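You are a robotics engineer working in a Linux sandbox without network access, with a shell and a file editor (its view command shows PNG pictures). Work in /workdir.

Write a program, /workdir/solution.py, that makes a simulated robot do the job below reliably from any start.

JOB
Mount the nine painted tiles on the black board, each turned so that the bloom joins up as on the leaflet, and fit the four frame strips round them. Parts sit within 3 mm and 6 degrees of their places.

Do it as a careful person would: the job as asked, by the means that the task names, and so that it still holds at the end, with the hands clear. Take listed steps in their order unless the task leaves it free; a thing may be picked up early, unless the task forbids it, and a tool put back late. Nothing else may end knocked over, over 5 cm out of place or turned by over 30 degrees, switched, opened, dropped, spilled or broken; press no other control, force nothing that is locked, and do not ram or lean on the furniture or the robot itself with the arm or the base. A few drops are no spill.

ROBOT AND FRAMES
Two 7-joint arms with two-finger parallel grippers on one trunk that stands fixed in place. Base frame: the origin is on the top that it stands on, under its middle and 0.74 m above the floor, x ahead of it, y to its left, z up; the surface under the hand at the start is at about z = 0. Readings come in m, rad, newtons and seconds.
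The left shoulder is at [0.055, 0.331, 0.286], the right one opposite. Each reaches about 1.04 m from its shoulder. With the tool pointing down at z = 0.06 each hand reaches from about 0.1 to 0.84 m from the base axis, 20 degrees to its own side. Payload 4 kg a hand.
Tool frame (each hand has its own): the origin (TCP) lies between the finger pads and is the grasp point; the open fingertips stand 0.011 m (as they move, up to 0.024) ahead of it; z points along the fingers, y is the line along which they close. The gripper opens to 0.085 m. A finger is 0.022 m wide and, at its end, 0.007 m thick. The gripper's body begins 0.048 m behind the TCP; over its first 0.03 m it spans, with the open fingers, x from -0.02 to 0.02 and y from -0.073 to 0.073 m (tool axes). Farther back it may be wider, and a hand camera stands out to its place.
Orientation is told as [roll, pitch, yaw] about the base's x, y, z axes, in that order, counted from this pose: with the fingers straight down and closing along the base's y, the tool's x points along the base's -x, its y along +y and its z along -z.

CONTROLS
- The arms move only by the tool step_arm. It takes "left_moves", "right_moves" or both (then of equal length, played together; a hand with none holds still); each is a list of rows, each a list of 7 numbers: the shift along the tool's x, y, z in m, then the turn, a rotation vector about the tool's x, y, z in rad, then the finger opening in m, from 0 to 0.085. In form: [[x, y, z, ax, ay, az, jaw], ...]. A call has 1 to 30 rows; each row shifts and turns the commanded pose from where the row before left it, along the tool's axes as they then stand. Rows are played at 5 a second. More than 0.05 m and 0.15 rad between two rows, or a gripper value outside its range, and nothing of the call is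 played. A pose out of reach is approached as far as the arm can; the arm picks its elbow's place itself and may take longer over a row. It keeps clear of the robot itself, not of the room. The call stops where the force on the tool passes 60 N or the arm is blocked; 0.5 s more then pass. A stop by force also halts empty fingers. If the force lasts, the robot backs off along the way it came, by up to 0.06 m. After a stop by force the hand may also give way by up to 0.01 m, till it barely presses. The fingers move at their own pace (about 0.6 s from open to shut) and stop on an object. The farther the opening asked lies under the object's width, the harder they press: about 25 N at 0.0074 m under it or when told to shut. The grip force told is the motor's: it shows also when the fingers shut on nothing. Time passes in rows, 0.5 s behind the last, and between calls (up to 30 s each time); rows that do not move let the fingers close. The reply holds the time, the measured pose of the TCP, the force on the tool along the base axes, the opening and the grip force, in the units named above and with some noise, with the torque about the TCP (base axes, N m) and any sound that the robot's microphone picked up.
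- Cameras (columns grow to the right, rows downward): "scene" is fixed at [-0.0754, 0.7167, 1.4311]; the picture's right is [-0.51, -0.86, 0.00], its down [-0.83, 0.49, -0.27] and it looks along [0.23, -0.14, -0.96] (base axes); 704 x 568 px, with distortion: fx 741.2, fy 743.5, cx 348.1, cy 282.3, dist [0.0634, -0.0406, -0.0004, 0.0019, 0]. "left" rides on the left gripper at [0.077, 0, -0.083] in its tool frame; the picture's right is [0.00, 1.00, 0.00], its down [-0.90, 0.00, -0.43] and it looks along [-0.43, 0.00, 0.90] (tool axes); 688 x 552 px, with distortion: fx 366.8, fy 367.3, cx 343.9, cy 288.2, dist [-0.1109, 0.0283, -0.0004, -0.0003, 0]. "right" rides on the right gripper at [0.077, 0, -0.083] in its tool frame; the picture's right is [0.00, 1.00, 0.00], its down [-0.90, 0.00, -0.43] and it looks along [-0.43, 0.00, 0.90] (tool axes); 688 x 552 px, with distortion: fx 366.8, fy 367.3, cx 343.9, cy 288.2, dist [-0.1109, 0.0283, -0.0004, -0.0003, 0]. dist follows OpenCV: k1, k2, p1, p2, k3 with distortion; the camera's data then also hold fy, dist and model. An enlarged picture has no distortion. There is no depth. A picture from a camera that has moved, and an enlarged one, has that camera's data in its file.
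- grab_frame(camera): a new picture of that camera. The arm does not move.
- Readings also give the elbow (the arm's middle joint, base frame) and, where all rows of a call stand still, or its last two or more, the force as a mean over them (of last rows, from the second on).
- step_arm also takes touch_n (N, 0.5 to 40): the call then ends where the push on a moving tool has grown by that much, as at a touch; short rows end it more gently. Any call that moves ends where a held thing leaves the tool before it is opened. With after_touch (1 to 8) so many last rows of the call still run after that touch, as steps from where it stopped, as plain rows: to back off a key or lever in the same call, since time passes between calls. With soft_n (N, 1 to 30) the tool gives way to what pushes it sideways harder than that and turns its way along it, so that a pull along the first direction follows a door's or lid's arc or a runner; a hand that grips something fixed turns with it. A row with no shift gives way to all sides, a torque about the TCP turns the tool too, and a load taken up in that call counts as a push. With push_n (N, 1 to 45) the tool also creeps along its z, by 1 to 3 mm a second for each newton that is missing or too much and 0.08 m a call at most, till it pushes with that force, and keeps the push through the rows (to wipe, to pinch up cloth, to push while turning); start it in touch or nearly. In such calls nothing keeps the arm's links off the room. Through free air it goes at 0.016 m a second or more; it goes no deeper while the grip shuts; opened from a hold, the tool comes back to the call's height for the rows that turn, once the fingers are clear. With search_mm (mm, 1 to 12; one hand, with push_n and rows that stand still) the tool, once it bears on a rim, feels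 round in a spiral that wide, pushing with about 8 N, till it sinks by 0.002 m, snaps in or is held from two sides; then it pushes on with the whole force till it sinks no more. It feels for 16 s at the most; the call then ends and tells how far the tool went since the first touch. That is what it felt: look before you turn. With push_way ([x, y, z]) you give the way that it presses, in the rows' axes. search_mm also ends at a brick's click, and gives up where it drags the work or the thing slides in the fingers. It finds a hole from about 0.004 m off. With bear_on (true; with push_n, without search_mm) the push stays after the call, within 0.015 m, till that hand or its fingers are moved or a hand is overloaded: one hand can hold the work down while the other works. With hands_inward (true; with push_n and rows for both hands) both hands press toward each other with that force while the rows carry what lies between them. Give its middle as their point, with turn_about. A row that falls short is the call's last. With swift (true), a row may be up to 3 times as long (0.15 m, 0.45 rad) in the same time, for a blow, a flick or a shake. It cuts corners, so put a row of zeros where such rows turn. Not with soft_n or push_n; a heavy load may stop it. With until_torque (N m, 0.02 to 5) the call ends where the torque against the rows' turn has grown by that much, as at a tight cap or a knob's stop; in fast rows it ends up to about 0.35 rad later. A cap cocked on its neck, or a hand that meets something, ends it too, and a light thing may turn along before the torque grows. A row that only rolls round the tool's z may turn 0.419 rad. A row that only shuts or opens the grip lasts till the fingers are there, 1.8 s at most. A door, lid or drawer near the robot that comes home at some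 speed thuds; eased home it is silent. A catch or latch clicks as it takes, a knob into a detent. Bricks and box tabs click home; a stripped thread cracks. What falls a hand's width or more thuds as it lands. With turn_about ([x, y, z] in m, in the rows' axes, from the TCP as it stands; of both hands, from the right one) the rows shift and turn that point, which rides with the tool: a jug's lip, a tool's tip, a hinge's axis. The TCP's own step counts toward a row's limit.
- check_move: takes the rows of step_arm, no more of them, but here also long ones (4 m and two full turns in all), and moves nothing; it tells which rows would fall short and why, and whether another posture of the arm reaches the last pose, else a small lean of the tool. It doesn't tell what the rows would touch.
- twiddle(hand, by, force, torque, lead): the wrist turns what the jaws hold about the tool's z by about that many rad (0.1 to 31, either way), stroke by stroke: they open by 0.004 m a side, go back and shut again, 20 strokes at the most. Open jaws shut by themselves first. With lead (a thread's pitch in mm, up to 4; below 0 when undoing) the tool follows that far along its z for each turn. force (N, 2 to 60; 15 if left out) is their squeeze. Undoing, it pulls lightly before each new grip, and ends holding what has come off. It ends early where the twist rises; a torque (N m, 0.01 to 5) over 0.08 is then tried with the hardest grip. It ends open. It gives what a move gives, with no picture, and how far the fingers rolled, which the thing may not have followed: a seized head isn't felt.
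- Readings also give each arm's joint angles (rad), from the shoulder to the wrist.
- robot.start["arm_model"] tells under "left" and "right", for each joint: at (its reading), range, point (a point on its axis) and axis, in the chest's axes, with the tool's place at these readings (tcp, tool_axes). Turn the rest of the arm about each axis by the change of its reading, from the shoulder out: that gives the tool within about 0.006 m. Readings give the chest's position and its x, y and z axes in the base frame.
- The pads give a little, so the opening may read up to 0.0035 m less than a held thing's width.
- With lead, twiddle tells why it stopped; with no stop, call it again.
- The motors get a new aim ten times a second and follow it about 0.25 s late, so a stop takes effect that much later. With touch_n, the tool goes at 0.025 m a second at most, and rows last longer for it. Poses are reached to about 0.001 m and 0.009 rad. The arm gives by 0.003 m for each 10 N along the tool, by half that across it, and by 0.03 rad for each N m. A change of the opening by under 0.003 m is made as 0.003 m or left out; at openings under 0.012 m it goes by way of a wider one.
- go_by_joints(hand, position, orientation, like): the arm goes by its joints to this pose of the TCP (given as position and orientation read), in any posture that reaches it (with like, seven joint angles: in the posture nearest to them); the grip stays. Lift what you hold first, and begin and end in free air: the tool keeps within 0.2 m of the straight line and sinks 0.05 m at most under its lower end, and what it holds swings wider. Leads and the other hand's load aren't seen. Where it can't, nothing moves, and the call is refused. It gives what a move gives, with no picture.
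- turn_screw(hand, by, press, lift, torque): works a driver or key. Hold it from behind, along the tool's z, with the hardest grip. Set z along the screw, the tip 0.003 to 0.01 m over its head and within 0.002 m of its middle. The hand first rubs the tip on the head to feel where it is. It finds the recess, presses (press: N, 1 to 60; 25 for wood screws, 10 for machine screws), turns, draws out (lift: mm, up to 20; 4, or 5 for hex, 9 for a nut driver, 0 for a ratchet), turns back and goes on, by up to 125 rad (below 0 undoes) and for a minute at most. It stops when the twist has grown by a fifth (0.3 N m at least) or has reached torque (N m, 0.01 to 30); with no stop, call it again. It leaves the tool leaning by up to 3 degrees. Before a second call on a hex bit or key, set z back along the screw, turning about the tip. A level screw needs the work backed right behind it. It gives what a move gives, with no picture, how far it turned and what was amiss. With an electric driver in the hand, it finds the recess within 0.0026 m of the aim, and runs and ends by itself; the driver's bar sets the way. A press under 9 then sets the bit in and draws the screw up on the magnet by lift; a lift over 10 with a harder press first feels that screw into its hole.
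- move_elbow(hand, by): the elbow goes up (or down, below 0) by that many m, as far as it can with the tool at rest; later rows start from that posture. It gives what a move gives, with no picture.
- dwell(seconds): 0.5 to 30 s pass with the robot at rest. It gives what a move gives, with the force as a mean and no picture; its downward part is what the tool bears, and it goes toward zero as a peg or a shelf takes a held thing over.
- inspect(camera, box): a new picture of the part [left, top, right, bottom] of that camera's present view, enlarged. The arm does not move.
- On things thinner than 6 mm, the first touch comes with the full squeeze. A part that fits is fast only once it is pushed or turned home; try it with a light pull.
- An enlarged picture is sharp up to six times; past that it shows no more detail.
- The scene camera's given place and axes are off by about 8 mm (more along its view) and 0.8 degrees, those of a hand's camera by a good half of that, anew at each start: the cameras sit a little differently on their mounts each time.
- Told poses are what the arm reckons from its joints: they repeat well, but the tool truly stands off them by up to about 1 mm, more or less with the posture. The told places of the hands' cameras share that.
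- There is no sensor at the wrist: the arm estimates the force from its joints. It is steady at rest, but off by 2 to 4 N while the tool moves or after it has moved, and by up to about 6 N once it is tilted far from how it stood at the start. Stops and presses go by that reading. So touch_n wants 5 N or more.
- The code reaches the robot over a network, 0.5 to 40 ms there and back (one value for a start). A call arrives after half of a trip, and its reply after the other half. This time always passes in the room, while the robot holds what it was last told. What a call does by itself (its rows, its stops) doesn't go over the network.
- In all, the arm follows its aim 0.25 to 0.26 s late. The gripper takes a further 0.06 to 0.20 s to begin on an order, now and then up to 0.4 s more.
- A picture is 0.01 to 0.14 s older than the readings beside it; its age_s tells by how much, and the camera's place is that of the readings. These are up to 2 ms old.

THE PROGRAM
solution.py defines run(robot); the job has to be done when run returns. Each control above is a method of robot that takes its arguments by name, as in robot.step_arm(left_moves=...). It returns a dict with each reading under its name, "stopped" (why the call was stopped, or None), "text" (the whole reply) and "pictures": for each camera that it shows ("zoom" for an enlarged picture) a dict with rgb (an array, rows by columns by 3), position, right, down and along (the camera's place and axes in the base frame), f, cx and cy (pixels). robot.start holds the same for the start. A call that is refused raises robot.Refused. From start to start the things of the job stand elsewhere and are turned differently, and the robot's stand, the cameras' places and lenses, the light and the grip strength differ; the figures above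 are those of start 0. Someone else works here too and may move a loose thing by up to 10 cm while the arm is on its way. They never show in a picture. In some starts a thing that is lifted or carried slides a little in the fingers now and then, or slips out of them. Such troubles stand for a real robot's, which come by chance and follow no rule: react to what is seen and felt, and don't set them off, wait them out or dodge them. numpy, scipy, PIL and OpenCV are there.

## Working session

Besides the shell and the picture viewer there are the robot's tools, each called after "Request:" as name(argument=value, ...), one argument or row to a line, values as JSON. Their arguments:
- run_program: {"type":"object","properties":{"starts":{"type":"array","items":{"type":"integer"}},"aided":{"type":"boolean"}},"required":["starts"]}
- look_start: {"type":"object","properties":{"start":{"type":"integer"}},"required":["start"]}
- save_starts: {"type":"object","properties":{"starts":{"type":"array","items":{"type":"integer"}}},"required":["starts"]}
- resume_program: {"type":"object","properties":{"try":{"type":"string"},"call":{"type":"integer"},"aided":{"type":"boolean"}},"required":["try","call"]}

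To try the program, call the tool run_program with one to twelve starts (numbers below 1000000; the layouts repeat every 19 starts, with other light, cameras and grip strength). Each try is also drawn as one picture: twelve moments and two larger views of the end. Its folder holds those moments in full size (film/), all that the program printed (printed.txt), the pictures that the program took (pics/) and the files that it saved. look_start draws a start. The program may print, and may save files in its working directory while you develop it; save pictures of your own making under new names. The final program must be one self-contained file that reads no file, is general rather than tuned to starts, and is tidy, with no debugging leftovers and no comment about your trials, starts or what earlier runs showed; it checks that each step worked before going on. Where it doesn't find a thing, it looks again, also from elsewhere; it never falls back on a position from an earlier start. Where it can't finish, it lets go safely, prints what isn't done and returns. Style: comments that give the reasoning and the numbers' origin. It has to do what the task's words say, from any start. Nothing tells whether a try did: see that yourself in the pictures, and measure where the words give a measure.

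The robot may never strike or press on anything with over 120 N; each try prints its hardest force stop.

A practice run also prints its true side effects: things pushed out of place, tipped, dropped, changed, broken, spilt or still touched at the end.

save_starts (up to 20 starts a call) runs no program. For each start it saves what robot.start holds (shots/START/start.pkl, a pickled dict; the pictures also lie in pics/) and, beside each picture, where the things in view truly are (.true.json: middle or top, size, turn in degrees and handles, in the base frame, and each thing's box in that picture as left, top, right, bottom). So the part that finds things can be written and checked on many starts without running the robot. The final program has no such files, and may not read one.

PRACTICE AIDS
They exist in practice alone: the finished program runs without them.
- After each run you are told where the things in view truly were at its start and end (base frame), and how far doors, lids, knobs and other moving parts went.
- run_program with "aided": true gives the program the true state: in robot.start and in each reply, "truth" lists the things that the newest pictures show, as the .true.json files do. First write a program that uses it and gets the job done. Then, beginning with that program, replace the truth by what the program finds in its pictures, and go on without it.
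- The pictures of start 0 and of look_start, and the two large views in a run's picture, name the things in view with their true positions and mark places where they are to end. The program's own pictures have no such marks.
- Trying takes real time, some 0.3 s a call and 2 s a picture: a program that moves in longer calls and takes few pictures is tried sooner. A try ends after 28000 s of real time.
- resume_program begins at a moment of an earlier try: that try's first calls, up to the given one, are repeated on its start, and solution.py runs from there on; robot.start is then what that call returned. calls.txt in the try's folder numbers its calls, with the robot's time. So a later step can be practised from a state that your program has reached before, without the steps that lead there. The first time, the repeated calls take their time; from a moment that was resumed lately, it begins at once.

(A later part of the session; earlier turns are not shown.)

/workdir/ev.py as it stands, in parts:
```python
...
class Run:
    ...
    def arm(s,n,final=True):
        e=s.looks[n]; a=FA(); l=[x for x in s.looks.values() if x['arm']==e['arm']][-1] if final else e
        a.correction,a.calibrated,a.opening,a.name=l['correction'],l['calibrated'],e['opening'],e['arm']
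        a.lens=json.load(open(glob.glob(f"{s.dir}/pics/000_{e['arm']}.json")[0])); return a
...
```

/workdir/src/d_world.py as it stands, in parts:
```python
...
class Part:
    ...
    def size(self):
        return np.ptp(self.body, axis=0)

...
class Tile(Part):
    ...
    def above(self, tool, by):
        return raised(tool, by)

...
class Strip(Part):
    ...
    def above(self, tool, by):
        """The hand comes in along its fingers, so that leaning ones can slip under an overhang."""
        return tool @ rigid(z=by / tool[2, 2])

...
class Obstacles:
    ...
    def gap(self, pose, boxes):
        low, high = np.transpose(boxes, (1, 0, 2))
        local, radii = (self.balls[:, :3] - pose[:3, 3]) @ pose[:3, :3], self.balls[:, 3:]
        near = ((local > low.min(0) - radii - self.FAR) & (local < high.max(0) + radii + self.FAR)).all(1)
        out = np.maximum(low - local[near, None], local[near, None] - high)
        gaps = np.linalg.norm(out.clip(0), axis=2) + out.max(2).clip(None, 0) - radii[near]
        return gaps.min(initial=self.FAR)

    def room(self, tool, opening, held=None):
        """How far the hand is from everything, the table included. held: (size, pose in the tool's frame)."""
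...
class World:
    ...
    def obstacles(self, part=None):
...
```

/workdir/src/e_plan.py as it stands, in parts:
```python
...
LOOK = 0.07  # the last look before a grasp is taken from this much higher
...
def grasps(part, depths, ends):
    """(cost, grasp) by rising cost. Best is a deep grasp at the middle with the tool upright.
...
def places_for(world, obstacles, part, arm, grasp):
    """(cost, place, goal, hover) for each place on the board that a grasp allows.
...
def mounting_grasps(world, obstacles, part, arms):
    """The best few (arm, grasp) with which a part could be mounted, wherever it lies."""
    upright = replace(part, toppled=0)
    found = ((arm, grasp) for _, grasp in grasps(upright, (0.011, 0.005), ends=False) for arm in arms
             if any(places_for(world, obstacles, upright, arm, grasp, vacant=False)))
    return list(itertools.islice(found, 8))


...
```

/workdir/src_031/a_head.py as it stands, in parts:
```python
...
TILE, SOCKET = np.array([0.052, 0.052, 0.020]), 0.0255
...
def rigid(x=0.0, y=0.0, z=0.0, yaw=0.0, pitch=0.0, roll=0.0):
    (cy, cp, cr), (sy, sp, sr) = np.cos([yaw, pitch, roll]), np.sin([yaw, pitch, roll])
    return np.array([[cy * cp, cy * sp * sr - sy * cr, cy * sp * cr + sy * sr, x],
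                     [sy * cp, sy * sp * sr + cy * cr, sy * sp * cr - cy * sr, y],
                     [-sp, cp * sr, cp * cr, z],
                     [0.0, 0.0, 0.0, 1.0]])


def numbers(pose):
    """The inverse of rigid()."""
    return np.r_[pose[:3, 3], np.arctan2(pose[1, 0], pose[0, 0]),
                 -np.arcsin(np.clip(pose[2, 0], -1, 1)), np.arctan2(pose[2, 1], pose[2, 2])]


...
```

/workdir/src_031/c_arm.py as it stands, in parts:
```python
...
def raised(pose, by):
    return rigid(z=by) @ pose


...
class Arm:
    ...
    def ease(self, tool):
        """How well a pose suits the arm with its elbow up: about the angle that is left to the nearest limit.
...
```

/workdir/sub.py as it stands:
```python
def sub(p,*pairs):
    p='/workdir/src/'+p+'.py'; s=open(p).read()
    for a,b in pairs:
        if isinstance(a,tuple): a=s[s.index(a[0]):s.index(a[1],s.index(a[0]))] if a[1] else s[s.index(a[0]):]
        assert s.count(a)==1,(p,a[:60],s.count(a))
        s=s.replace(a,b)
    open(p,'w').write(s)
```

```bash
cd /workdir && diff src_031/e_plan.py src/e_plan.py; cat simrand.py; cat simplan.py; cat t20.py t25.py; cat sub.py; cat build.sh
```

```text
23,25c23,28
< def grasps(part, depths):
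<     """(cost, grasp) by rising cost. Best is a deep grasp at the middle with the tool upright."""
<     found = []
---
> def grasps(part, depths, ends):
>     """(cost, grasp) by rising cost. Best is a deep grasp at the middle with the tool upright.
> 
>     With `ends`, a strip may also be taken by an end, which is all that an overhang leaves free.
>     """
>     found, offsets = [], (0.012,) if part.is_tile else (0.02, 0.04, 0.07) + (0.088, 0.1) * ends
28c31
<             (0, 0.012, -0.012) if part.is_tile else (0, 0.02, -0.02, 0.04, -0.04, 0.07, -0.07), depths):
---
>             (0, *offsets, *np.negative(offsets)), depths):
129a133,140
> def mounting_grasps(world, obstacles, part, arms):
>     """The best few (arm, grasp) with which a part could be mounted, wherever it lies."""
>     upright = replace(part, toppled=0)
>     found = ((arm, grasp) for _, grasp in grasps(upright, (0.011, 0.005), ends=False) for arm in arms
>              if any(places_for(world, obstacles, upright, arm, grasp, vacant=False)))
>     return list(itertools.islice(found, 8))
> 
> 
131,134c142,143
<     """(cost, spot) for the free spots on the table where a second grasp will be easy, at least so far away."""
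<     places = [world.board @ part.places[k] for k in world.free_places(part)]
<     mounters = [arm for arm in arms if any(np.hypot(*(place[:2, 3] - arm.base)) < 0.7 for place in places)]
<     here, found = numbers(part.pose), []
---
>     """(cost, spot) for the free spots on the table, at least so far away, from which a part can be mounted."""
>     onward, here, found = mounting_grasps(world, obstacles, part, arms), numbers(part.pose), []
136,137c145,151
<     turns = (0,) if part.is_tile and not part.toppled else np.linspace(-1.5, 1.5, 9)
<     for (x, y), turn in itertools.product(world.table, turns):
---
> 
>     def suits(spot, arm, grasp):
>         tool = raised(spot, part.size[2] / 2) @ grasp
>         return 0.3 < np.hypot(*(arm.base - spot[:2, 3])) < 0.6 and arm.ease(tool) > 0.05 \
>             and arm.ease(part.above(tool, LOOK)) > 0.05 and obstacles.room(tool, part.width + 0.012) > 0.005
> 
>     for (x, y), turn in itertools.product(world.table, np.linspace(-1.5, 1.5, 9)):
139,140c153,154
<         if distance >= least and any(0.3 < np.hypot(*(arm.base - (x, y))) < 0.6 for arm in mounters) \
<                 and obstacles.gap(spot, [(-apron, apron)]) > 0.012:
---
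>         if distance >= least and obstacles.gap(spot, [(-apron, apron)]) > 0.012 \
>                 and any(suits(spot, arm, grasp) for arm, grasp in onward):
161c175
<     descent = [raised(tool, z) for z in (0, 0.02, 0.045, LOOK)]
---
>     descent = [part.above(tool, z) for z in (0, 0.02, 0.033, 0.045, LOOK)]
176c190
<         able = [arm for arm in arms if arm.reaches(tool) and arm.reaches(raised(tool, LOOK))]
---
>         able = [arm for arm in arms if arm.reaches(tool) and arm.reaches(part.above(tool, LOOK))]
200c214
<         grips = grasps(part, (0.005,) if righting else (0.011, 0.005))
---
>         grips = grasps(part, (0.005,) if righting else (0.011, 0.005), ends=not onto_board)
212c226
<         above = raised(part.pose @ grasp, LOOK)
---
>         above = part.above(part.pose @ grasp, LOOK)
# offline planning on random layouts like the practice ones
from simplan import *
def poly(pose,size,grow): return np.float32(apply(pose,[(x*(size[0]/2+grow),y*(size[1]/2+grow),0) for x,y in((-1,-1),(1,-1),(1,1),(-1,1))])[:,:2]*1e3)
def layout(seed):
    g=np.random.default_rng(seed); j=setup(3); w=j.world; U=g.uniform
    y0=g.choice([-.085,-.085,-.385,-.385,-.435,-.485,-.485,-.535,-.535,-.585,-.585,-.635,-.635]); w.disc=rigid(g.choice([.308,.358,.358]),y0)
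    while True:
        w.board=rigid(U(.23,.42),y0+U(.495,.545),0,-QUARTER+U(-.19,.19)); card=rigid(U(.59,.68),y0+U(.41,.63),0,-QUARTER+U(-.17,.17))
        P=[poly(w.board,(.244,.244),.01),poly(card,(.42,.18),.01)]
        if cv2.intersectConvexConvex(*P)[0]==0: break
    w.panel=card@rigid(0.102,-0.065)@PANEL_ON_CARD
    P+=[poly(rigid(x,y),(.14,.14),0.01) for x,y,_ in w.posts]
    for p in w.parts[9:]+w.parts[:9]:
        for _ in range(100000):
            if p.is_tile: pose=rigid(U(.06,.64),y0+U(.49,1.0),.01,U(-3.2,3.2))
            else:
                pose=rigid(U(.18,.47),y0+U(.06,.37),.011,U(-.56,.56)*g.choice([.1,.3,1])+np.pi*g.integers(2))
                if p is w.parts[9] and seed%2: pose=rigid(U(.28,.42),y0+U(.06,.1),.011,U(-.15,.15)+np.pi*g.integers(2))
                if apply(pose,p.body)[:,1].min()<y0+.053: continue
            q=poly(pose,p.size,.01); near=min(np.hypot(*(pose[:2,3]-a.base)) for a in j.arms)
            if .185<near<.71 and not any(cv2.intersectConvexConvex(q,o)[0]>0 for o in P): p.pose=pose; P.append(q); break
        else: return layout(seed+100000)
    w.map_table(); j.arms[0].calibrated=y0<-.2
    return j
def play(j):
    w=j.world; out=[]; names={id(p):(COL[i] if i<9 else f's{i-8}') for i,p in enumerate(w.parts)}
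    for _ in range(24):
        if not w.loose(): break
        m=j.next_move()
        if not m: out.append('STUCK '+' '.join(names[id(p)]+f6(p.pose) for p in w.loose())[:110]); break
        g=numbers(m.grasp@DOWN)
        if m.place is None: out.append(f"{names[id(m.part)]}:{m.arm.name[0].upper()}{np.degrees(g[4]):.0f}a{g[0]*1e3:.0f}>T")
        m.part.pose=m.goal; m.part.place=m.place; m.arm.at=m.arm.aim=m.arm.six(raised(m.goal@m.grasp,LOOK))
    else: out.append('LOOP')
    return out
if __name__=='__main__':
    for k in (range(*map(int,sys.argv[1].split(':'))) if ':' in sys.argv[1] else map(int,sys.argv[1:])):
        t0=time.time(); j=layout(k); print(k,f6(j.world.disc)[:13],f6(j.world.board)[:13],*play(j),f'{time.time()-t0:.0f}s',flush=True)
from ev import *
import sys
COL = "green yellow orange teal white red blue purple pink".split()
class R:
    def __init__(s,k): s.start=pickle.load(open(f'shots/{k}/start.pkl','rb'))
    def check_move(s,**k): return {'text':''}
def truth(k):
    T={}
    for f in glob.glob(f'shots/{k}/pics/*.true.json'):
        d=json.load(open(f)); d=d if isinstance(d,list) else d['things']
        for t in d: T[(t['name'],tuple(np.round(t['centre'],2)))]=t
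    return list(T.values())
def setup(k):
    j=Job(R(k)); w=j.world; T=truth(k)
    P=lambda t,z: rigid(*t['centre'][:2],z,np.radians(t['yaw']))
    get=lambda n:[t for t in T if n in t['name']]
    class B: paintings=[np.zeros(1)]*9
    w.learn(B); w.board=P(get('mounting board')[0],0)
    L=[t for t in get('leaflet') if np.hypot(*(np.array(t['centre'][:2])-w.board[:2,3]))<0.45]
    if not L: L=[dict(centre=[0.663,w.board[1,3]+0.05],yaw=-90)]; print('(leaflet guessed)',end=' ')
    w.panel=P(min(L,key=lambda t:np.hypot(*(np.array(t['centre'][:2])-w.board[:2,3]))),0)@rigid(0.102,-0.065)@PANEL_ON_CARD
    w.board=rigid(*w.board[:3,3],nearest_turn(numbers(w.board)[3],numbers(w.panel)[3],QUARTER))
    w.disc=rigid(*get('clock face')[0]['centre'][:2]) if get('clock face') else None
    for c,p in zip(COL,w.parts): p.pose=P(get(c+' bloom')[0],0.01) if get(c+' bloom') else None
    for t,p in zip(get('strip'),w.parts[9:]): p.pose=P(t,0.011)
    w.map_table()
    for a in j.arms: a.calibrated=True; a.joints=[0,0,0,0,0,1,0]; a.at=a.aim=a.six(a.outpost(0.95,0.44))
    def turn_to(arm):
        if j.busy not in (None,arm): j.busy.at=j.busy.aim=j.busy.six(j.busy.outpost(0.95,0.44))
        j.busy=arm
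    j.turn_to=turn_to
    return j
if __name__=='__main__':
  for k in map(int,sys.argv[1:]):
    j=setup(k); w=j.world; out=[]; t0=time.time()
    miss=[p for p in w.parts if p.pose is None]; w.parts=[p for p in w.parts if p.pose is not None]; names={id(p):(COL[i] if i<9 else f's{i-8}') for i,p in enumerate(sorted(w.parts+miss,key=lambda p:(not p.is_tile,p.name)))}
    for _ in range(22):
        if not w.loose(): break
        m=j.next_move()
        if not m: out.append('STUCK '+' '.join(names[id(p)]+f6(p.pose) for p in w.loose())[:200]); break
        g=numbers(m.grasp@DOWN)
        out.append(f"{names[id(m.part)]}:{m.arm.name[0].upper()}{np.degrees(g[4]):.0f}"+('' if m.opening>m.part.width+.017 else f'o{(m.opening-m.part.width)*500:.0f}')+('' if abs(m.lift[1]-m.part.pose)[:2,3].max()<1e-6 else 'side')+('' if m.hover[1,3]>=0 else 'in')+('' if m.place is not None else '>TABLE'))
        m.part.pose=m.goal; m.part.place=m.place; m.arm.at=m.arm.aim=m.arm.six(raised(m.goal@m.grasp,LOOK))
    print(k,f'{time.time()-t0:.0f}s miss{len(miss)}',' '.join(out),flush=True)
from simplan import *
for k in map(int,sys.argv[1:]):
    j=setup(k); w=j.world; out=[]; t0=time.time()
    for i,p in enumerate(w.parts[:9]): p.pose,p.place=w.board@p.places[0],0
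    for p in w.parts[9:]:
        if p.pose is None: continue
        keep=p.pose.copy()
        for s in (1,-1):
            p.toppled=s; p.pose=raised(keep,-0.002); t=time.time()
            m=plan(w,p,j.ready_arms(),True,j.turn_to)
            out.append(f'NONE({time.time()-t:.0f}s)' if not m else f"{m.arm.name[0]}{np.degrees(numbers(m.grasp@DOWN)[4]):.0f}/{apart(m.goal,p.pose)[0]*100:.0f}cm({time.time()-t:.0f}s)")
        p.toppled=0; p.pose=keep
    print(k,*out,flush=True)
from simplan import *
rng=np.random.default_rng(1)
for k in map(int,sys.argv[1:]):
    j=setup(k); w=j.world; out=[]
    for i in rng.permutation(9)[:4]:
        p=w.parts[i]
        if p.pose is None: continue
        keep=p.pose.copy(); p.toppled=2; seq=''; t=time.time()
        if rng.random()<.4: p.pose=w.board@rigid(*rng.uniform(-.08,.08,2),PEG_TOP+.01,rng.uniform(0,6))
        for n in range(6):
            m=plan(w,p,j.ready_arms(),True,j.turn_to) or plan(w,p,j.ready_arms(),False,j.turn_to)
            if not m: seq+='NONE'; break
            q=p.laid(m.goal); p.pose,p.toppled=q.pose,q.toppled; seq+=f"{m.arm.name[0]}{np.degrees(numbers(m.grasp@DOWN)[4]):.0f}>{p.toppled} "
            m.arm.at=m.arm.aim=m.arm.six(raised(m.goal@m.grasp,LOOK))
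            if not p.toppled: break
        out.append(seq+f'({time.time()-t:.0f}s)'); p.toppled=0; p.pose=keep
    print(k,*out,sep=' | ',flush=True)
def sub(p,*pairs):
    p='/workdir/src/'+p+'.py'; s=open(p).read()
    for a,b in pairs:
        if isinstance(a,tuple): a=s[s.index(a[0]):s.index(a[1],s.index(a[0]))] if a[1] else s[s.index(a[0]):]
        assert s.count(a)==1,(p,a[:60],s.count(a))
        s=s.replace(a,b)
    open(p,'w').write(s)
#!/bin/bash
cd /workdir
{ for f in a_head b_vision c_arm d_world e_plan f_job; do cat src/$f.py; [ $f != f_job ] && printf '\n\n'; done; [ "$1" != final ] && cat src/z_dev.py && echo "OPT.update($1)"; } > solution.py
python3 -m py_compile solution.py && python3 -m pyflakes solution.py 2>/dev/null; wc -l solution.py
```

```bash
cd /workdir && python3 - <<'E'
from sub import sub
sub('e_plan',(('def mounting_grasps','def spots_for'),'''def mounting_grasps(world, obstacles, part, arms):
    """The best few (arm, grasp) that would mount a part from anywhere; while its place is blocked, any will do."""
    every = [(arm, grasp) for _, grasp in grasps(part, (0.011, 0.005), ends=False) for arm in arms]
    fitting = (pair for pair in every if any(places_for(world, obstacles, part, *pair)))
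    return list(itertools.islice(fitting, 8)) or every[:8]


def free_spots(world, obstacles, part, arms, least):
    """(cost, spot) for the free spots on the table, at least so far away, from which a part can be mounted."""
    upright, here, found = replace(part, toppled=0), numbers(part.pose), []
    onward = mounting_grasps(world, obstacles, upright, arms)
    apron = TILE / 2 + (0.02, 0.02, 0.06) if part.is_tile else part.size / 2 + (0, 0.012, 0.06)

    def suits(spot, arm, grasp):
        tool = raised(spot, upright.size[2] / 2) @ grasp
        return (0.3 < np.hypot(*(arm.base - spot[:2, 3])) < 0.6
                and min(arm.ease(tool), arm.ease(part.above(tool, LOOK))) > 0.05
                and obstacles.room(tool, upright.width + 0.012) > 0.005)

    for (x, y), turn in itertools.product(world.table, np.linspace(-1.5, 1.5, 9)):
        distance, spot = np.hypot(x - here[0], y - here[1]), rigid(x, y, 0, here[3] + turn)
        if distance >= least and obstacles.gap(spot, [(-apron, apron)]) > 0.012:
            if any(suits(spot, arm, grasp) for arm, grasp in onward):
                found.append((3 * distance + 0.15 * abs(turn), spot))
    return sorted(found, key=lambda entry: entry[0])


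'''))
sub('d_world',('''        return [other for other in self.parts if other is not part and other.pose is not None]''',
'''        """The parts whose poses are known, but for one; copies of a part go by its name."""
        return [other for other in self.parts if other.pose is not None and not (part and other.name == part.name)]'''))
E
./build.sh; head -20 ev.py; export OMP_NUM_THREADS=1; timeout 560 python3 simrand.py 14 207 222
```

```text
1913 solution.py
import pickle,glob,time,json,sys,os
for f in ('a_head','b_vision','c_arm','d_world','e_plan','f_job'): exec(compile(open(f'/workdir/src/{f}.py').read(),f,'exec'))
from mont import montage,save
def f6(p):
    if p is None: return None
    v = numbers(p); return "(%.1f %.1f %.1f | %.1f %.1f %.1f)" % (*v[:3] * 1e3, *np.degrees(v[3:]))
def pic(run,n):
    f=[f for f in sorted(glob.glob(f'{run}/pics/*.png'),key=lambda f:int(os.path.basename(f).split('_')[0])) if '/000_' not in f][n-1]
    d=json.load(open(f[:-4]+'.json')); d['rgb']=cv2.imread(f)[...,::-1].copy(); return d
class FA: pass
class Run:
    def __init__(s,key):
        s.dir=glob.glob(f'/workdir/runs/{key}*')[0]; s.ev=pickle.load(open(s.dir+'/ev.pkl','rb'))
        s.looks={e.get('p',k+1):e for k,e in enumerate(s.ev) if e['tag']=='look'}
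        s.paintings=next((e['paintings'] for e in s.ev if e['tag']=='bloom'),None)
    def arm(s,n,final=True):
        e=s.looks[n]; a=FA(); l=[x for x in s.looks.values() if x['arm']==e['arm']][-1] if final else e
        a.correction,a.calibrated,a.opening,a.name=l['correction'],l['calibrated'],e['opening'],e['arm']
        a.lens=json.load(open(glob.glob(f"{s.dir}/pics/000_{e['arm']}.json")[0])); return a
    def view(s,n,arm=None): return View(pic(s.dir,n),arm or s.arm(n))
14 (358.0 -85.0  (298.6 445.1  blue:L-14a-0>T s4:L-0a0>T 41s
207 (308.0 -85.0  (324.0 454.2  s4:L14a-6>T 19s
222 (358.0 -485.0 (363.7 46.1 0 s3:R29a-112>T 34s
```

```bash
cd /workdir && export OMP_NUM_THREADS=1; (timeout 560 python3 simrand.py 0:200 > r0.txt 2>&1 &) ; timeout 560 python3 simrand.py 200:400 > r1.txt 2>&1; wc -l r0.txt r1.txt; grep -h -E "STUCK|LOOP|Error" r0.txt r1.txt | cut -c1-220; grep -h ">T" r0.txt r1.txt | wc -l
```

```text
  30 r0.txt
  33 r1.txt
  63 total
214 (308.0 -85.0  (310.0 412.4  STUCK purple(599.4 787.3 10.0 | 99.6 0.0 0.0) s1(385.0 13.4 11.0 | 176.6 0.0 0.0) s2(348.3 148.4 11.0 | -173.5 0.0 0 25s
13
```

```bash
cd /workdir && export OMP_NUM_THREADS=1; grep -h ">T" r0.txt r1.txt | cut -c1-120; cat src/z_dev.py; cat sm.sh; ./build.sh "skip=1, tiles=0"
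```

```text
2 (308.0 -585.0 (286.7 -49.3  s4:R14a64>T 25s
4 (358.0 -585.0 (327.2 -41.2  s4:R-0a88>T 22s
5 (358.0 -535.0 (238.6 -37.6  s1:R-14a94>T 40s
8 (308.0 -585.0 (417.6 -74.1  s1:R14a-94>T 26s
12 (308.0 -535.0 (251.9 4.8 0. blue:L-14a-5>T 35s
14 (358.0 -85.0  (298.6 445.1  blue:L-14a-0>T s4:L-0a0>T 40s
19 (358.0 -535.0 (332.4 -24.4  s1:R-14a106>T 34s
28 (358.0 -535.0 (243.8 8.1 0. s1:R-14a106>T 36s
207 (308.0 -85.0  (324.0 454.2  s4:L14a-6>T 28s
208 (358.0 -635.0 (359.6 -129.6 s3:R14a-106>T 35s
221 (358.0 -435.0 (279.9 105.1  blue:L-14a-0>T 31s
222 (358.0 -485.0 (363.7 46.1 0 s3:R29a-112>T 34s
230 (308.0 -535.0 (328.0 5.7 0. s2:R29a-76>T 31s


# ---- dev logging
import pickle, time, traceback
LOG, EV, T0 = open("dev.txt", "w"), [], time.time()
def log(*a):
    print(f"[{S['n']} p{S.get('p')} {time.time()-T0:.0f}s]", *a, file=LOG, flush=True)
S = dict(n=0, truth={}, job=None)
def f6(p):
    if p is None: return None
    v = numbers(p); return "(%.1f %.1f %.1f | %.1f %.1f %.1f)" % (*v[:3] * 1e3, *np.degrees(v[3:]))
COL = "green yellow orange teal white red blue purple pink".split()
def pn(part): 
    k = S['job'].world.parts.index(part); return COL[k] if k < 9 else f"strip{k-8}"
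def tr(name, pose):
    c = [t for t in S.get('last') or [] if name.rstrip('1234') in t['name']]
    if not c or pose is None: return ''
    t = min(c, key=lambda t: np.linalg.norm(np.array(t['centre']) - pose[:3, 3]))
    return "true(%d %d %d | %d t%d)" % (*np.round(np.array(t['centre']) * 1e3), t['yaw'], t['tilt'])
class Spy:
    def __init__(s, r): s.r = r; s.start = r.start; s.Refused = r.Refused
    def __getattr__(s, k):
        def call(**kw):
            t = time.time()
            try: out = getattr(s.r, k)(**kw)
            except s.r.Refused as e: log('REFUSED', k, e); raise
            finally: S['t_' + k] = S.get('t_' + k, 0) + time.time() - t
            S['n'] += 1; S['stopped'] = out.get('stopped')
            if out.get('pictures'): S['p'] = S.get('p', 0) + 1; S['last'] = out.get('truth')
            if k == 'check_move' and 'fall short' in out['text']: log('  check:', out['text'][:130].replace('\n', ' '))
            if out.get('stopped') and 'as much as' not in out['stopped']: log('  stopped:', out['stopped'][:75], [out.get(h + '_contact_force') for h in ('left', 'right') if h + '_moves' in kw])
            if k != 'check_move' and any(w in out['text'] for w in ('thud', 'sound', 'click')): log('  sound:', [l for l in out['text'].split('\n') if any(w in l for w in ('thud', 'sound', 'click'))])
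            return out
        return call
def wrap(owner, name, after):
    f = owner[name] if isinstance(owner, dict) else getattr(owner, name)
    def g(*a, **k):
        try: r = f(*a, **k)
        except Trouble as e:
            if not hasattr(e, 'told'): e.told = 1; log('TROUBLE in', name, e, *([(np.round(a[0].joints, 2), e6(a[0], tool_pose(a[1][-1])))] if name == 'follow' else []))
            raise
        after(r, *a, **k); return r
    owner.__setitem__(name, g) if isinstance(owner, dict) else setattr(owner, name, g)
def snap(tag, **k):
    w = S['job'].world
    EV.append(dict(tag=tag, n=S['n'], p=S['p'], board=w.board, disc=w.disc, panel=w.panel, poses=[(p.pose, p.place) for p in w.parts], toppled=[p.toppled for p in w.parts], truth=S.get('last'), **k))
def _look(view, arm):
    view.n = S['n']; snap('look', arm=arm.name, opening=arm.opening, correction=arm.correction, calibrated=arm.calibrated, at=arm.at, joints=arm.joints)
wrap(Arm, 'look', _look)
def e6(arm, tool):
    v = arm.at - arm.six(tool, arm.at); return "%.1f %.1f %.1f|%d %d %d" % (*v[:3] * 1e3, *np.round(v[3:] * 1e3))
wrap(Arm, 'lower_to', lambda r, arm, tool: log('  lower', S.pop('settle', ''), '>', e6(arm, tool), 'touch' if r else ''))
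wrap(Arm, 'settle', lambda r, arm, tool: S.__setitem__('settle', e6(arm, tool)))
wrap(Arm, 'feel', lambda r, arm: log('  FEEL', S.get('stopped')))
wrap(Job, 'survey', lambda r, j: log('survey', len(r), 'board', f6(j.world.board), 'panel', f6(j.world.panel), 'disc', f6(j.world.disc)))
wrap(Job, 'calibrate', lambda r, j, arm, _: log('calib', arm.name, arm.calibrated, f6(arm.correction), 'board', f6(j.world.board), tr('board', j.world.board), S.get('fit')))
wrap(Job, 'read_leaflet', lambda r, j: (log('leaflet', f6(j.world.panel), S.get('fit')), snap('bloom', paintings=j.world.bloom.paintings)))
wrap(globals(), 'fit_outlines', lambda r, *a, **k: S.__setitem__('fit', f"{r[2].tolist()}/{r[1].tolist()}"))
wrap(globals(), 'fit_painting', lambda r, *a, **k: S.__setitem__('fit', f"m{r[1]:.2f}"))
wrap(World, 'find_parts', lambda r, w, views, wanted, fallen: [log('sighted' if fallen else 'found', pn(p), p.toppled, f6(p.pose), tr(pn(p), p.pose)) for p in wanted])
wrap(World, 'track', lambda r, w, views, p, fallen=False: log('found3d' if fallen else '  track', pn(p), r, p.toppled, f6(p.pose), tr(pn(p), p.pose), S.get('fit')))
wrap(World, 'measure_board', lambda r, w, *a, **k: log('  board', r, f6(w.board), tr('board', w.board), S.get('fit')))
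wrap(World, 'check_seat', lambda r, w, p: log('  SEAT', pn(p), r, [f6(inverse(w.board @ q) @ p.pose) for q in p.places if apart(w.board @ q, p.pose)[0] < .03]))
wrap(Job, 'in_hand', lambda r, j, m: log('  inhand', f6(m.part.pose), tr(pn(m.part), m.part.pose), 'g', f6(m.grasp @ DOWN), S.get('fit')))
wrap(globals(), 'plan', lambda m, w, part, arms, onto, _: log('PLAN', pn(part), onto, m and f'{m.arm.name} {f6(m.grasp @ DOWN)} {m.opening:.3f} {m.place} {f6(m.goal)} lift {np.round((m.lift[1] - part.pose)[:2, 3], 3)}'))
wrap(Arm, 'unwind', lambda r, arm, b: log('UNWIND', arm.name, r, np.round(arm.joints, 2)))
wrap(World, 'find_disc', lambda r, w, v: log('disc', f6(w.disc), tr('clock', w.disc)))
wrap(Job, 'carry_out', lambda r, *a: None)
wrap(Arm, 'follow', lambda r, *a: None)
OPT = {}
RNG = np.random.default_rng(int(time.time()))
_carry, _loose = Job.carry, World.loose
World.loose = lambda w: [p for p in _loose(w) if not (OPT.get('skip') and p.is_tile and w.parts.index(p) >= OPT.get('tiles', 0))]
def _c(job, move):
    part, arm, w = move.part, move.arm, job.world
    kind = 'tile' if part.is_tile else 'strip'
    if OPT.get(kind, 0) > 0 and move.place is not None and not S.pop('dropped', False):
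        ob = w.obstacles(part)
        for _ in range(60):
            mode = RNG.choice(OPT.get('modes', ['free', 'part', 'board']))
            at = {'free': lambda: w.table[RNG.integers(len(w.table))], 'board': lambda: w.board[:2, 3] + RNG.uniform(-.14, .14, 2),
                  'part': lambda: RNG.choice([o for o in w.others(part)]).pose[:2, 3] + RNG.uniform(-.03, .03, 2)}[mode]()
            roll = RNG.choice(OPT.get('rolls', [0])) * (kind == 'strip')
            end = rigid(*at, CARRY + part.size[2] / 2 + .004, numbers(part.pose)[3] + RNG.uniform(-1, 1), 0, roll)
            if np.linalg.norm(at - part.pose[:2, 3]) > .35 or not arm.reaches(end @ move.grasp) or ob.room(end @ move.grasp, part.width, (part.size, inverse(move.grasp))) < .008: continue
            if w.disc is not None and np.linalg.norm(at - w.disc[:2, 3]) < .2: continue
            path = carry_way(arm, ob, part, move.grasp, arm.at, end)
            if path and arm.can_follow(path):
                arm.follow(path); jaw = arm.jaw; arm.set_jaw(part.width + .012); arm.set_jaw(jaw)
                OPT[kind] -= 1; S['dropped'] = RNG.random() < OPT.get('rest', .6); log('INDUCED DROP', pn(part), mode, f6(end))
                raise Trouble('induced drop')
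    return _carry(job, move)
Job.carry = _c
_next = Job.next_move
def _n(job):
    w = job.world
    tiles = [p for p in w.loose() if p.is_tile and p.pose is not None]
    if OPT.get('flip') and tiles and not any(p.toppled for p in tiles):
        part, n, track = tiles[-1], OPT['flip'].pop(0), World.track
        part.toppled = 2; part.sure = True
        for _ in range(4):
            if part.toppled <= 2 - n: break
            move = plan(w, part, job.ready_arms(), True, job.turn_to) or plan(w, part, job.ready_arms(), False, job.turn_to)
            log('FLIPPING', pn(part), part.toppled); before = part.toppled; job.carry_out(move)
            if before == 1 and part.toppled != 1: break
        if n == 1: job.hunt(part)
        log('FLIPPED', pn(part), part.toppled, f6(part.pose))
    return _next(job)
Job.next_move = _n
_prep = Job.prepare
def _p(job):
    _prep(job)
    for k in OPT.get('lose', []): job.world.parts[k].pose = None; log('LOST', k)
Job.prepare = _p
_seat = Job.seat
def _s(job, move):
    S['seats'] = S.get('seats', 0) + 1
    if S['seats'] in OPT.get('shove', []):
        w = job.world; r = RNG.uniform(.01, .08) * np.exp(1j * RNG.uniform(0, 6.3)); t = RNG.uniform(-.2, .2)
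        w.set_board(w.board @ rigid(r.real, r.imag, 0, t)); move.goal = w.board @ move.part.places[move.place]; log('SHOVE', f6(w.board))
    return _seat(job, move)
Job.seat = _s
_init, _run = Job.__init__, run
def _i(s, robot): _init(s, robot); S['job'] = s
Job.__init__ = _i
def run(robot):
    try: _run(Spy(robot))
    except Exception: log(traceback.format_exc()); print(traceback.format_exc()[-600:])
    log('END', {k: round(v) for k, v in S.items() if k.startswith('t_')})
    pickle.dump(EV, open('ev.pkl', 'wb'))
#!/bin/bash
# short summary of runs
for d in "$@"; do echo "== $d"; grep -E "TROUBLE|REFUSED|stopped|sound|None|False|Trace|Error|END" $d/dev.txt | cut -c1-170 | head -${N:-25}; echo "plans $(grep -c PLAN $d/dev.txt) checks-failed $(grep -c check: $d/dev.txt)"; done
1913 solution.py
```

Request:
run_program(
  starts=[296],
  aided=true,
)

```text
start 296: the program ran to its end; ended at 734 s after 447 calls; force stops 0; side effects: none; picture: runs/034_start296/film.png
truly, at the start (base frame, m): black mounting board middle [0.412, 0.018, 0.018], turned -90.0 degrees; blue bloom tile middle [0.346, 0.264, 0.01], turned 50.0 degrees; purple bloom tile middle [0.158, 0.277, 0.01], turned -66.0 degrees; pink bloom tile middle [0.193, 0.465, 0.01], turned -16.0 degrees; teal bloom tile middle [0.252, 0.303, 0.01], turned 94.0 degrees; white bloom tile middle [0.559, 0.395, 0.01], turned -93.0 degrees; red bloom tile middle [0.443, 0.253, 0.01], turned 21.0 degrees; green bloom tile middle [0.443, 0.501, 0.01], turned -20.0 degrees; yellow bloom tile middle [0.161, 0.036, 0.01], turned 176.0 degrees; orange bloom tile middle [0.342, 0.413, 0.01], turned 110.0 degrees; oak frame strip middle [0.335, -0.133, 0.011], turned -2.0 degrees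; oak frame strip middle [0.23, -0.224, 0.011], turned 176.0 degrees; oak frame strip middle [0.368, -0.405, 0.011], turned -6.0 degrees; oak frame strip middle [0.333, -0.308, 0.011], turned -171.0 degrees; leaflet middle [0.662, 0.131, 0.133], turned -91.0 degrees
truly, at the end (base frame, m): black mounting board middle [0.412, 0.018, 0.018], turned -90.0 degrees; blue bloom tile middle [0.346, 0.264, 0.01], turned 50.0 degrees; purple bloom tile middle [0.158, 0.277, 0.01], turned -66.0 degrees; pink bloom tile middle [0.193, 0.465, 0.01], turned -16.0 degrees; teal bloom tile middle [0.252, 0.303, 0.01], turned 94.0 degrees; white bloom tile middle [0.559, 0.395, 0.01], turned -93.0 degrees; red bloom tile middle [0.443, 0.253, 0.01], turned 21.0 degrees; green bloom tile middle [0.443, 0.501, 0.01], turned -20.0 degrees; yellow bloom tile middle [0.161, 0.036, 0.01], turned 176.0 degrees; orange bloom tile middle [0.342, 0.413, 0.01], turned 110.0 degrees; oak frame strip middle [0.3, 0.019, 0.024], turned 90.0 degrees; oak frame strip middle [0.413, -0.095, 0.024], turned 180.0 degrees; oak frame strip middle [0.525, 0.018, 0.024], turned -90.0 degrees; oak frame strip middle [0.413, 0.131, 0.024], turned 0.0 degrees; painted clock face middle [0.358, -0.485, 0.048], turned -90.0 degrees; face rest middle [0.358, -0.485, 0.023], turned -90.0 degrees
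Trouble: the left arm did not arrive: stopped in row 8 (left hand): the held thing left the tool; the commanded pose is now the measured one
```

```bash
cd /workdir && grep -n -A200 "PLAN" runs/034_start296/dev.txt | cut -c1-210 | tail -n 110
```

```text
104-[260 p61 243s]   board True (413.7 18.0 -0.1 | -90.0 -0.0 0.0) true(412 18 18 | -90 t0) [217]/[218]
105-[260 p61 243s]   track green False 0 (442.7 500.2 10.0 | -19.6 -0.0 0.0) true(443 501 10 | -20 t0) [217]/[218]
106-[260 p61 243s]   track yellow True 0 (161.8 35.6 10.0 | 176.4 -0.0 0.0) true(161 36 10 | 176 t0) m0.85
107-[260 p61 243s]   SEAT yellow False []
108-[260 p61 243s]   track orange False 0 (341.2 412.9 10.0 | 109.5 -0.0 0.0) true(342 413 10 | 110 t0) m0.85
109-[260 p61 243s]   track teal False 0 (252.0 302.2 10.0 | 94.2 -0.0 0.0) true(252 303 10 | 94 t0) m0.85
110-[260 p61 243s]   track white False 0 (559.0 394.3 10.0 | -93.0 -0.0 0.0) true(559 395 10 | -93 t0) m0.85
111-[260 p61 243s]   track red True 0 (444.4 253.1 10.0 | 20.9 -0.0 0.0) true(443 253 10 | 21 t0) m0.94
112-[260 p61 243s]   SEAT red False []
113-[260 p61 243s]   track blue False 0 (347.2 263.5 10.0 | 53.0 -0.0 0.0) true(346 264 10 | 50 t0) m0.32
114-[260 p61 243s]   track purple False 0 (158.3 275.9 10.0 | -65.6 -0.0 0.0) true(158 277 10 | -66 t0) m0.32
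115-[260 p61 243s]   track pink False 0 (193.6 464.2 10.0 | -16.2 -0.0 0.0) true(193 465 10 | -16 t0) m0.32
116-[263 p62 246s]   board True (413.9 18.0 -0.1 | -90.0 -0.0 0.0) true(412 18 18 | -90 t0) [218]/[218]
117-[263 p62 246s]   track green False 0 (442.7 500.2 10.0 | -19.6 -0.0 0.0) true(443 501 10 | -20 t0) [218]/[218]
118-[263 p62 246s]   track yellow False 0 (161.8 35.6 10.0 | 176.4 -0.0 0.0) true(161 36 10 | 176 t0) [218]/[218]
119-[263 p62 246s]   track orange False 0 (341.2 412.9 10.0 | 109.5 -0.0 0.0) true(342 413 10 | 110 t0) [218]/[218]
120-[263 p62 246s]   track teal False 0 (252.0 302.2 10.0 | 94.2 -0.0 0.0) true(252 303 10 | 94 t0) [218]/[218]
121-[263 p62 246s]   track white False 0 (559.0 394.3 10.0 | -93.0 -0.0 0.0) true(559 395 10 | -93 t0) [218]/[218]
122-[263 p62 246s]   track red True 0 (444.6 253.4 10.0 | 21.0 -0.0 0.0) true(443 253 10 | 21 t0) m0.92
123-[263 p62 246s]   SEAT red False []
124-[263 p62 246s]   track blue True 0 (346.9 264.2 10.0 | 50.5 -0.0 0.0) true(346 264 10 | 50 t0) m0.93
125-[263 p62 246s]   SEAT blue False []
126-[263 p62 246s]   track purple False 0 (158.3 275.9 10.0 | -65.6 -0.0 0.0) true(158 277 10 | -66 t0) m0.93
127-[263 p62 246s]   track pink False 0 (193.6 464.2 10.0 | -16.2 -0.0 0.0) true(193 465 10 | -16 t0) m0.93
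128-[266 p63 248s]   board True (413.6 18.2 -0.1 | -90.0 -0.0 0.0) true(412 18 18 | -90 t0) [225]/[226]
129-[266 p63 248s]   track green False 0 (442.7 500.2 10.0 | -19.6 -0.0 0.0) true(443 501 10 | -20 t0) [225]/[226]
130-[266 p63 248s]   track yellow True 0 (161.9 35.7 10.0 | 176.5 -0.0 0.0) true(161 36 10 | 176 t0) m0.91
131-[266 p63 248s]   SEAT yellow False []
132-[266 p63 248s]   track orange False 0 (341.2 412.9 10.0 | 109.5 -0.0 0.0) true(342 413 10 | 110 t0) m0.91
133-[266 p63 248s]   track teal False 0 (252.0 302.2 10.0 | 94.2 -0.0 0.0) true(252 303 10 | 94 t0) m0.91
134-[266 p63 248s]   track white False 0 (559.0 394.3 10.0 | -93.0 -0.0 0.0) true(559 395 10 | -93 t0) m0.91
135-[266 p63 248s]   track red False 0 (444.6 253.4 10.0 | 21.0 -0.0 0.0) true(443 253 10 | 21 t0) m0.91
136-[266 p63 248s]   track blue False 0 (346.9 264.2 10.0 | 50.5 -0.0 0.0) true(346 264 10 | 50 t0) m0.91
137-[266 p63 248s]   track purple False 0 (158.3 275.9 10.0 | -65.6 -0.0 0.0) true(158 277 10 | -66 t0) m0.91
138-[266 p63 248s]   track pink False 0 (193.6 464.2 10.0 | -16.2 -0.0 0.0) true(193 465 10 | -16 t0) m0.91
139-[274 p64 253s]   board True (413.2 17.3 -0.1 | -90.1 -0.0 0.0) true(412 18 18 | -90 t0) [224]/[226]
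140-[274 p64 253s]   track green False 0 (442.7 500.2 10.0 | -19.6 -0.0 0.0) true(443 501 10 | -20 t0) [224]/[226]
141-[274 p64 253s]   track yellow True 0 (161.1 35.2 10.0 | 176.3 -0.0 0.0) true(161 36 10 | 176 t0) m0.96
142-[274 p64 253s]   SEAT yellow False []
143-[274 p64 253s]   track orange False 0 (341.2 412.9 10.0 | 109.5 -0.0 0.0) true(342 413 10 | 110 t0) m0.96
144-[274 p64 253s]   track teal False 0 (252.0 302.2 10.0 | 94.2 -0.0 0.0) true(252 303 10 | 94 t0) m0.96
145-[274 p64 253s]   track white False 0 (559.0 394.3 10.0 | -93.0 -0.0 0.0) true(559 395 10 | -93 t0) m0.96
146-[274 p64 253s]   track red True 0 (444.3 252.3 10.0 | 20.7 -0.0 0.0) true(443 253 10 | 21 t0) m0.88
147-[274 p64 253s]   SEAT red False []
148-[274 p64 253s]   track blue False 0 (346.9 264.2 10.0 | 50.5 -0.0 0.0) true(346 264 10 | 50 t0) m0.88
149-[274 p64 253s]   track purple False 0 (158.3 275.9 10.0 | -65.6 -0.0 0.0) true(158 277 10 | -66 t0) m0.88
150-[274 p64 253s]   track pink False 0 (193.6 464.2 10.0 | -16.2 -0.0 0.0) true(193 465 10 | -16 t0) m0.88
151-[277 p65 255s]   board True (413.1 17.4 -0.1 | -90.1 -0.0 0.0) true(412 18 18 | -90 t0) [225]/[228]
152-[277 p65 255s]   track green False 0 (442.7 500.2 10.0 | -19.6 -0.0 0.0) true(443 501 10 | -20 t0) [225]/[228]
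153-[277 p65 255s]   track yellow True 0 (161.2 35.2 10.0 | 176.4 -0.0 0.0) true(161 36 10 | 176 t0) m0.88
154-[277 p65 255s]   SEAT yellow False []
155-[277 p65 255s]   track orange False 0 (341.2 412.9 10.0 | 109.5 -0.0 0.0) true(342 413 10 | 110 t0) m0.88
156-[277 p65 255s]   track teal False 0 (252.0 302.2 10.0 | 94.2 -0.0 0.0) true(252 303 10 | 94 t0) m0.88
157-[277 p65 255s]   track white False 0 (559.0 394.3 10.0 | -93.0 -0.0 0.0) true(559 395 10 | -93 t0) m0.88
158-[277 p65 255s]   track red True 0 (444.0 252.4 10.0 | 20.7 -0.0 0.0) true(443 253 10 | 21 t0) m0.91
159-[277 p65 255s]   SEAT red False []
160-[277 p65 255s]   track blue False 0 (346.9 264.2 10.0 | 50.5 -0.0 0.0) true(346 264 10 | 50 t0) m0.91
161-[277 p65 255s]   track purple False 0 (158.3 275.9 10.0 | -65.6 -0.0 0.0) true(158 277 10 | -66 t0) m0.91
162-[277 p65 255s]   track pink False 0 (193.6 464.2 10.0 | -16.2 -0.0 0.0) true(193 465 10 | -16 t0) m0.91
163-[280 p66 258s]   board True (413.1 17.6 -0.1 | -90.1 -0.0 0.0) true(412 18 18 | -90 t0) [223]/[224]
164-[280 p66 258s]   track green False 0 (442.7 500.2 10.0 | -19.6 -0.0 0.0) true(443 501 10 | -20 t0) [223]/[224]
165-[280 p66 258s]   track yellow False 0 (161.2 35.2 10.0 | 176.4 -0.0 0.0) true(161 36 10 | 176 t0) [223]/[224]
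166-[280 p66 258s]   track orange False 0 (341.2 412.9 10.0 | 109.5 -0.0 0.0) true(342 413 10 | 110 t0) [223]/[224]
167-[280 p66 258s]   track teal False 0 (252.0 302.2 10.0 | 94.2 -0.0 0.0) true(252 303 10 | 94 t0) [223]/[224]
168-[280 p66 258s]   track white False 0 (559.0 394.3 10.0 | -93.0 -0.0 0.0) true(559 395 10 | -93 t0) [223]/[224]
169-[280 p66 258s]   track red True 0 (444.0 252.6 10.0 | 20.8 -0.0 0.0) true(443 253 10 | 21 t0) m0.92
170-[280 p66 258s]   SEAT red False []
171-[280 p66 258s]   track blue True 0 (346.6 263.4 10.0 | 50.7 -0.0 0.0) true(346 264 10 | 50 t0) m0.91
172-[280 p66 258s]   SEAT blue False []
173-[280 p66 258s]   track purple False 0 (158.3 275.9 10.0 | -65.6 -0.0 0.0) true(158 277 10 | -66 t0) m0.91
174-[280 p66 258s]   track pink False 0 (193.6 464.2 10.0 | -16.2 -0.0 0.0) true(193 465 10 | -16 t0) m0.91
175-[284 p67 262s]   board True (413.1 17.3 -0.1 | -90.1 -0.0 0.0) true(412 18 18 | -90 t0) [229]/[231]
176-[284 p67 262s]   track green False 0 (442.7 500.2 10.0 | -19.6 -0.0 0.0) true(443 501 10 | -20 t0) [229]/[231]
177-[284 p67 262s]   track yellow True 0 (160.9 35.2 10.0 | 176.4 -0.0 0.0) true(161 36 10 | 176 t0) m0.89
178-[284 p67 262s]   SEAT yellow False []
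179-[284 p67 262s]   track orange False 0 (341.2 412.9 10.0 | 109.5 -0.0 0.0) true(342 413 10 | 110 t0) m0.89
180-[284 p67 262s]   track teal False 0 (252.0 302.2 10.0 | 94.2 -0.0 0.0) true(252 303 10 | 94 t0) m0.89
181-[284 p67 262s]   track white False 0 (559.0 394.3 10.0 | -93.0 -0.0 0.0) true(559 395 10 | -93 t0) m0.89
182-[284 p67 262s]   track red False 0 (444.0 252.6 10.0 | 20.8 -0.0 0.0) true(443 253 10 | 21 t0) m0.89
183-[284 p67 262s]   track blue False 0 (346.6 263.4 10.0 | 50.7 -0.0 0.0) true(346 264 10 | 50 t0) m0.89
184-[284 p67 262s]   track purple False 0 (158.3 275.9 10.0 | -65.6 -0.0 0.0) true(158 277 10 | -66 t0) m0.89
185-[284 p67 262s]   track pink False 0 (193.6 464.2 10.0 | -16.2 -0.0 0.0) true(193 465 10 | -16 t0) m0.89
186-[287 p68 265s] sighted green 0 (443.1 500.7 13.0 | -19.8 -0.8 3.2) true(443 501 10 | -20 t0)
187-[299 p72 273s] found3d green True 0 (442.7 500.1 10.0 | -19.7 0.1 -0.1) true(443 501 10 | -20 t0) m0.96
188-[299 p72 273s]   SEAT green False []
189-[302 p73 278s] sighted yellow 0 (161.6 35.6 10.7 | 176.4 0.3 -0.4) true(161 36 10 | 176 t0)
190-[316 p77 290s] found3d yellow True 0 (161.1 35.3 10.2 | 176.4 -0.2 -0.3) true(161 36 10 | 176 t0) m0.12
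191-[316 p77 290s]   SEAT yellow False []
192-[322 p78 294s] sighted orange 0 (342.1 414.5 13.8 | 108.7 -2.5 1.4) true(342 413 10 | 110 t0)
193-[334 p82 302s] found3d orange True 0 (341.6 413.0 10.2 | 109.3 0.1 0.8) true(342 413 10 | 110 t0) m0.20
194-[334 p82 302s]   SEAT orange False []
195-[337 p83 306s] sighted teal 0 (252.5 302.3 11.7 | 94.3 -0.6 -1.1) true(252 303 10 | 94 t0)
196-[357 p87 321s] found3d teal True 0 (252.6 302.8 11.8 | 94.3 -1.4 -0.6) true(252 303 10 | 94 t0) m0.92
197-[357 p87 321s]   SEAT teal False []
198-[367 p88 328s] sighted white 0 (559.4 394.0 11.0 | -93.1 -1.3 2.8) true(559 395 10 | -93 t0)
199-[382 p92 338s] found3d white True 0 (558.9 394.4 10.2 | -93.0 -0.0 0.2) true(559 395 10 | -93 t0) m0.89
200-[382 p92 338s]   SEAT white False []
201-[385 p93 342s] sighted red 0 (444.8 251.9 11.7 | 21.0 -3.6 -4.5) true(443 253 10 | 21 t0)
202-[397 p97 350s] found3d red True 0 (443.9 252.3 10.5 | 20.7 -0.3 -0.1) true(443 253 10 | 21 t0) m0.93
203-[397 p97 350s]   SEAT red False []
204-[400 p98 352s] sighted blue 0 (345.9 262.1 16.4 | 50.5 2.9 -0.2) true(346 264 10 | 50 t0)
205-[412 p102 361s] found3d blue True 0 (346.3 262.9 10.7 | 50.4 -0.2 0.7) true(346 264 10 | 50 t0) m0.96
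206-[412 p102 361s]   SEAT blue False []
207-[415 p103 364s] sighted purple 0 (158.0 276.4 8.9 | -65.7 -0.1 -0.7) true(158 277 10 | -66 t0)
208-[428 p106 377s] found3d purple True 0 (158.5 276.0 11.0 | -65.6 -0.9 -1.2) true(158 277 10 | -66 t0) m0.93
209-[428 p106 377s]   SEAT purple False []
210-[431 p107 380s] sighted pink 0 (194.0 463.7 15.3 | -15.9 1.3 -2.3) true(193 465 10 | -16 t0)
211-[443 p110 389s] found3d pink True 0 (193.7 464.6 11.4 | -16.2 -0.5 -0.7) true(193 465 10 | -16 t0) m0.36
212-[443 p110 389s]   SEAT pink False []
213-[447 p110 391s] END {'t_check_move': 28, 't_step_arm': 172, 't_grab_frame': 83, 't_inspect': 0}
```

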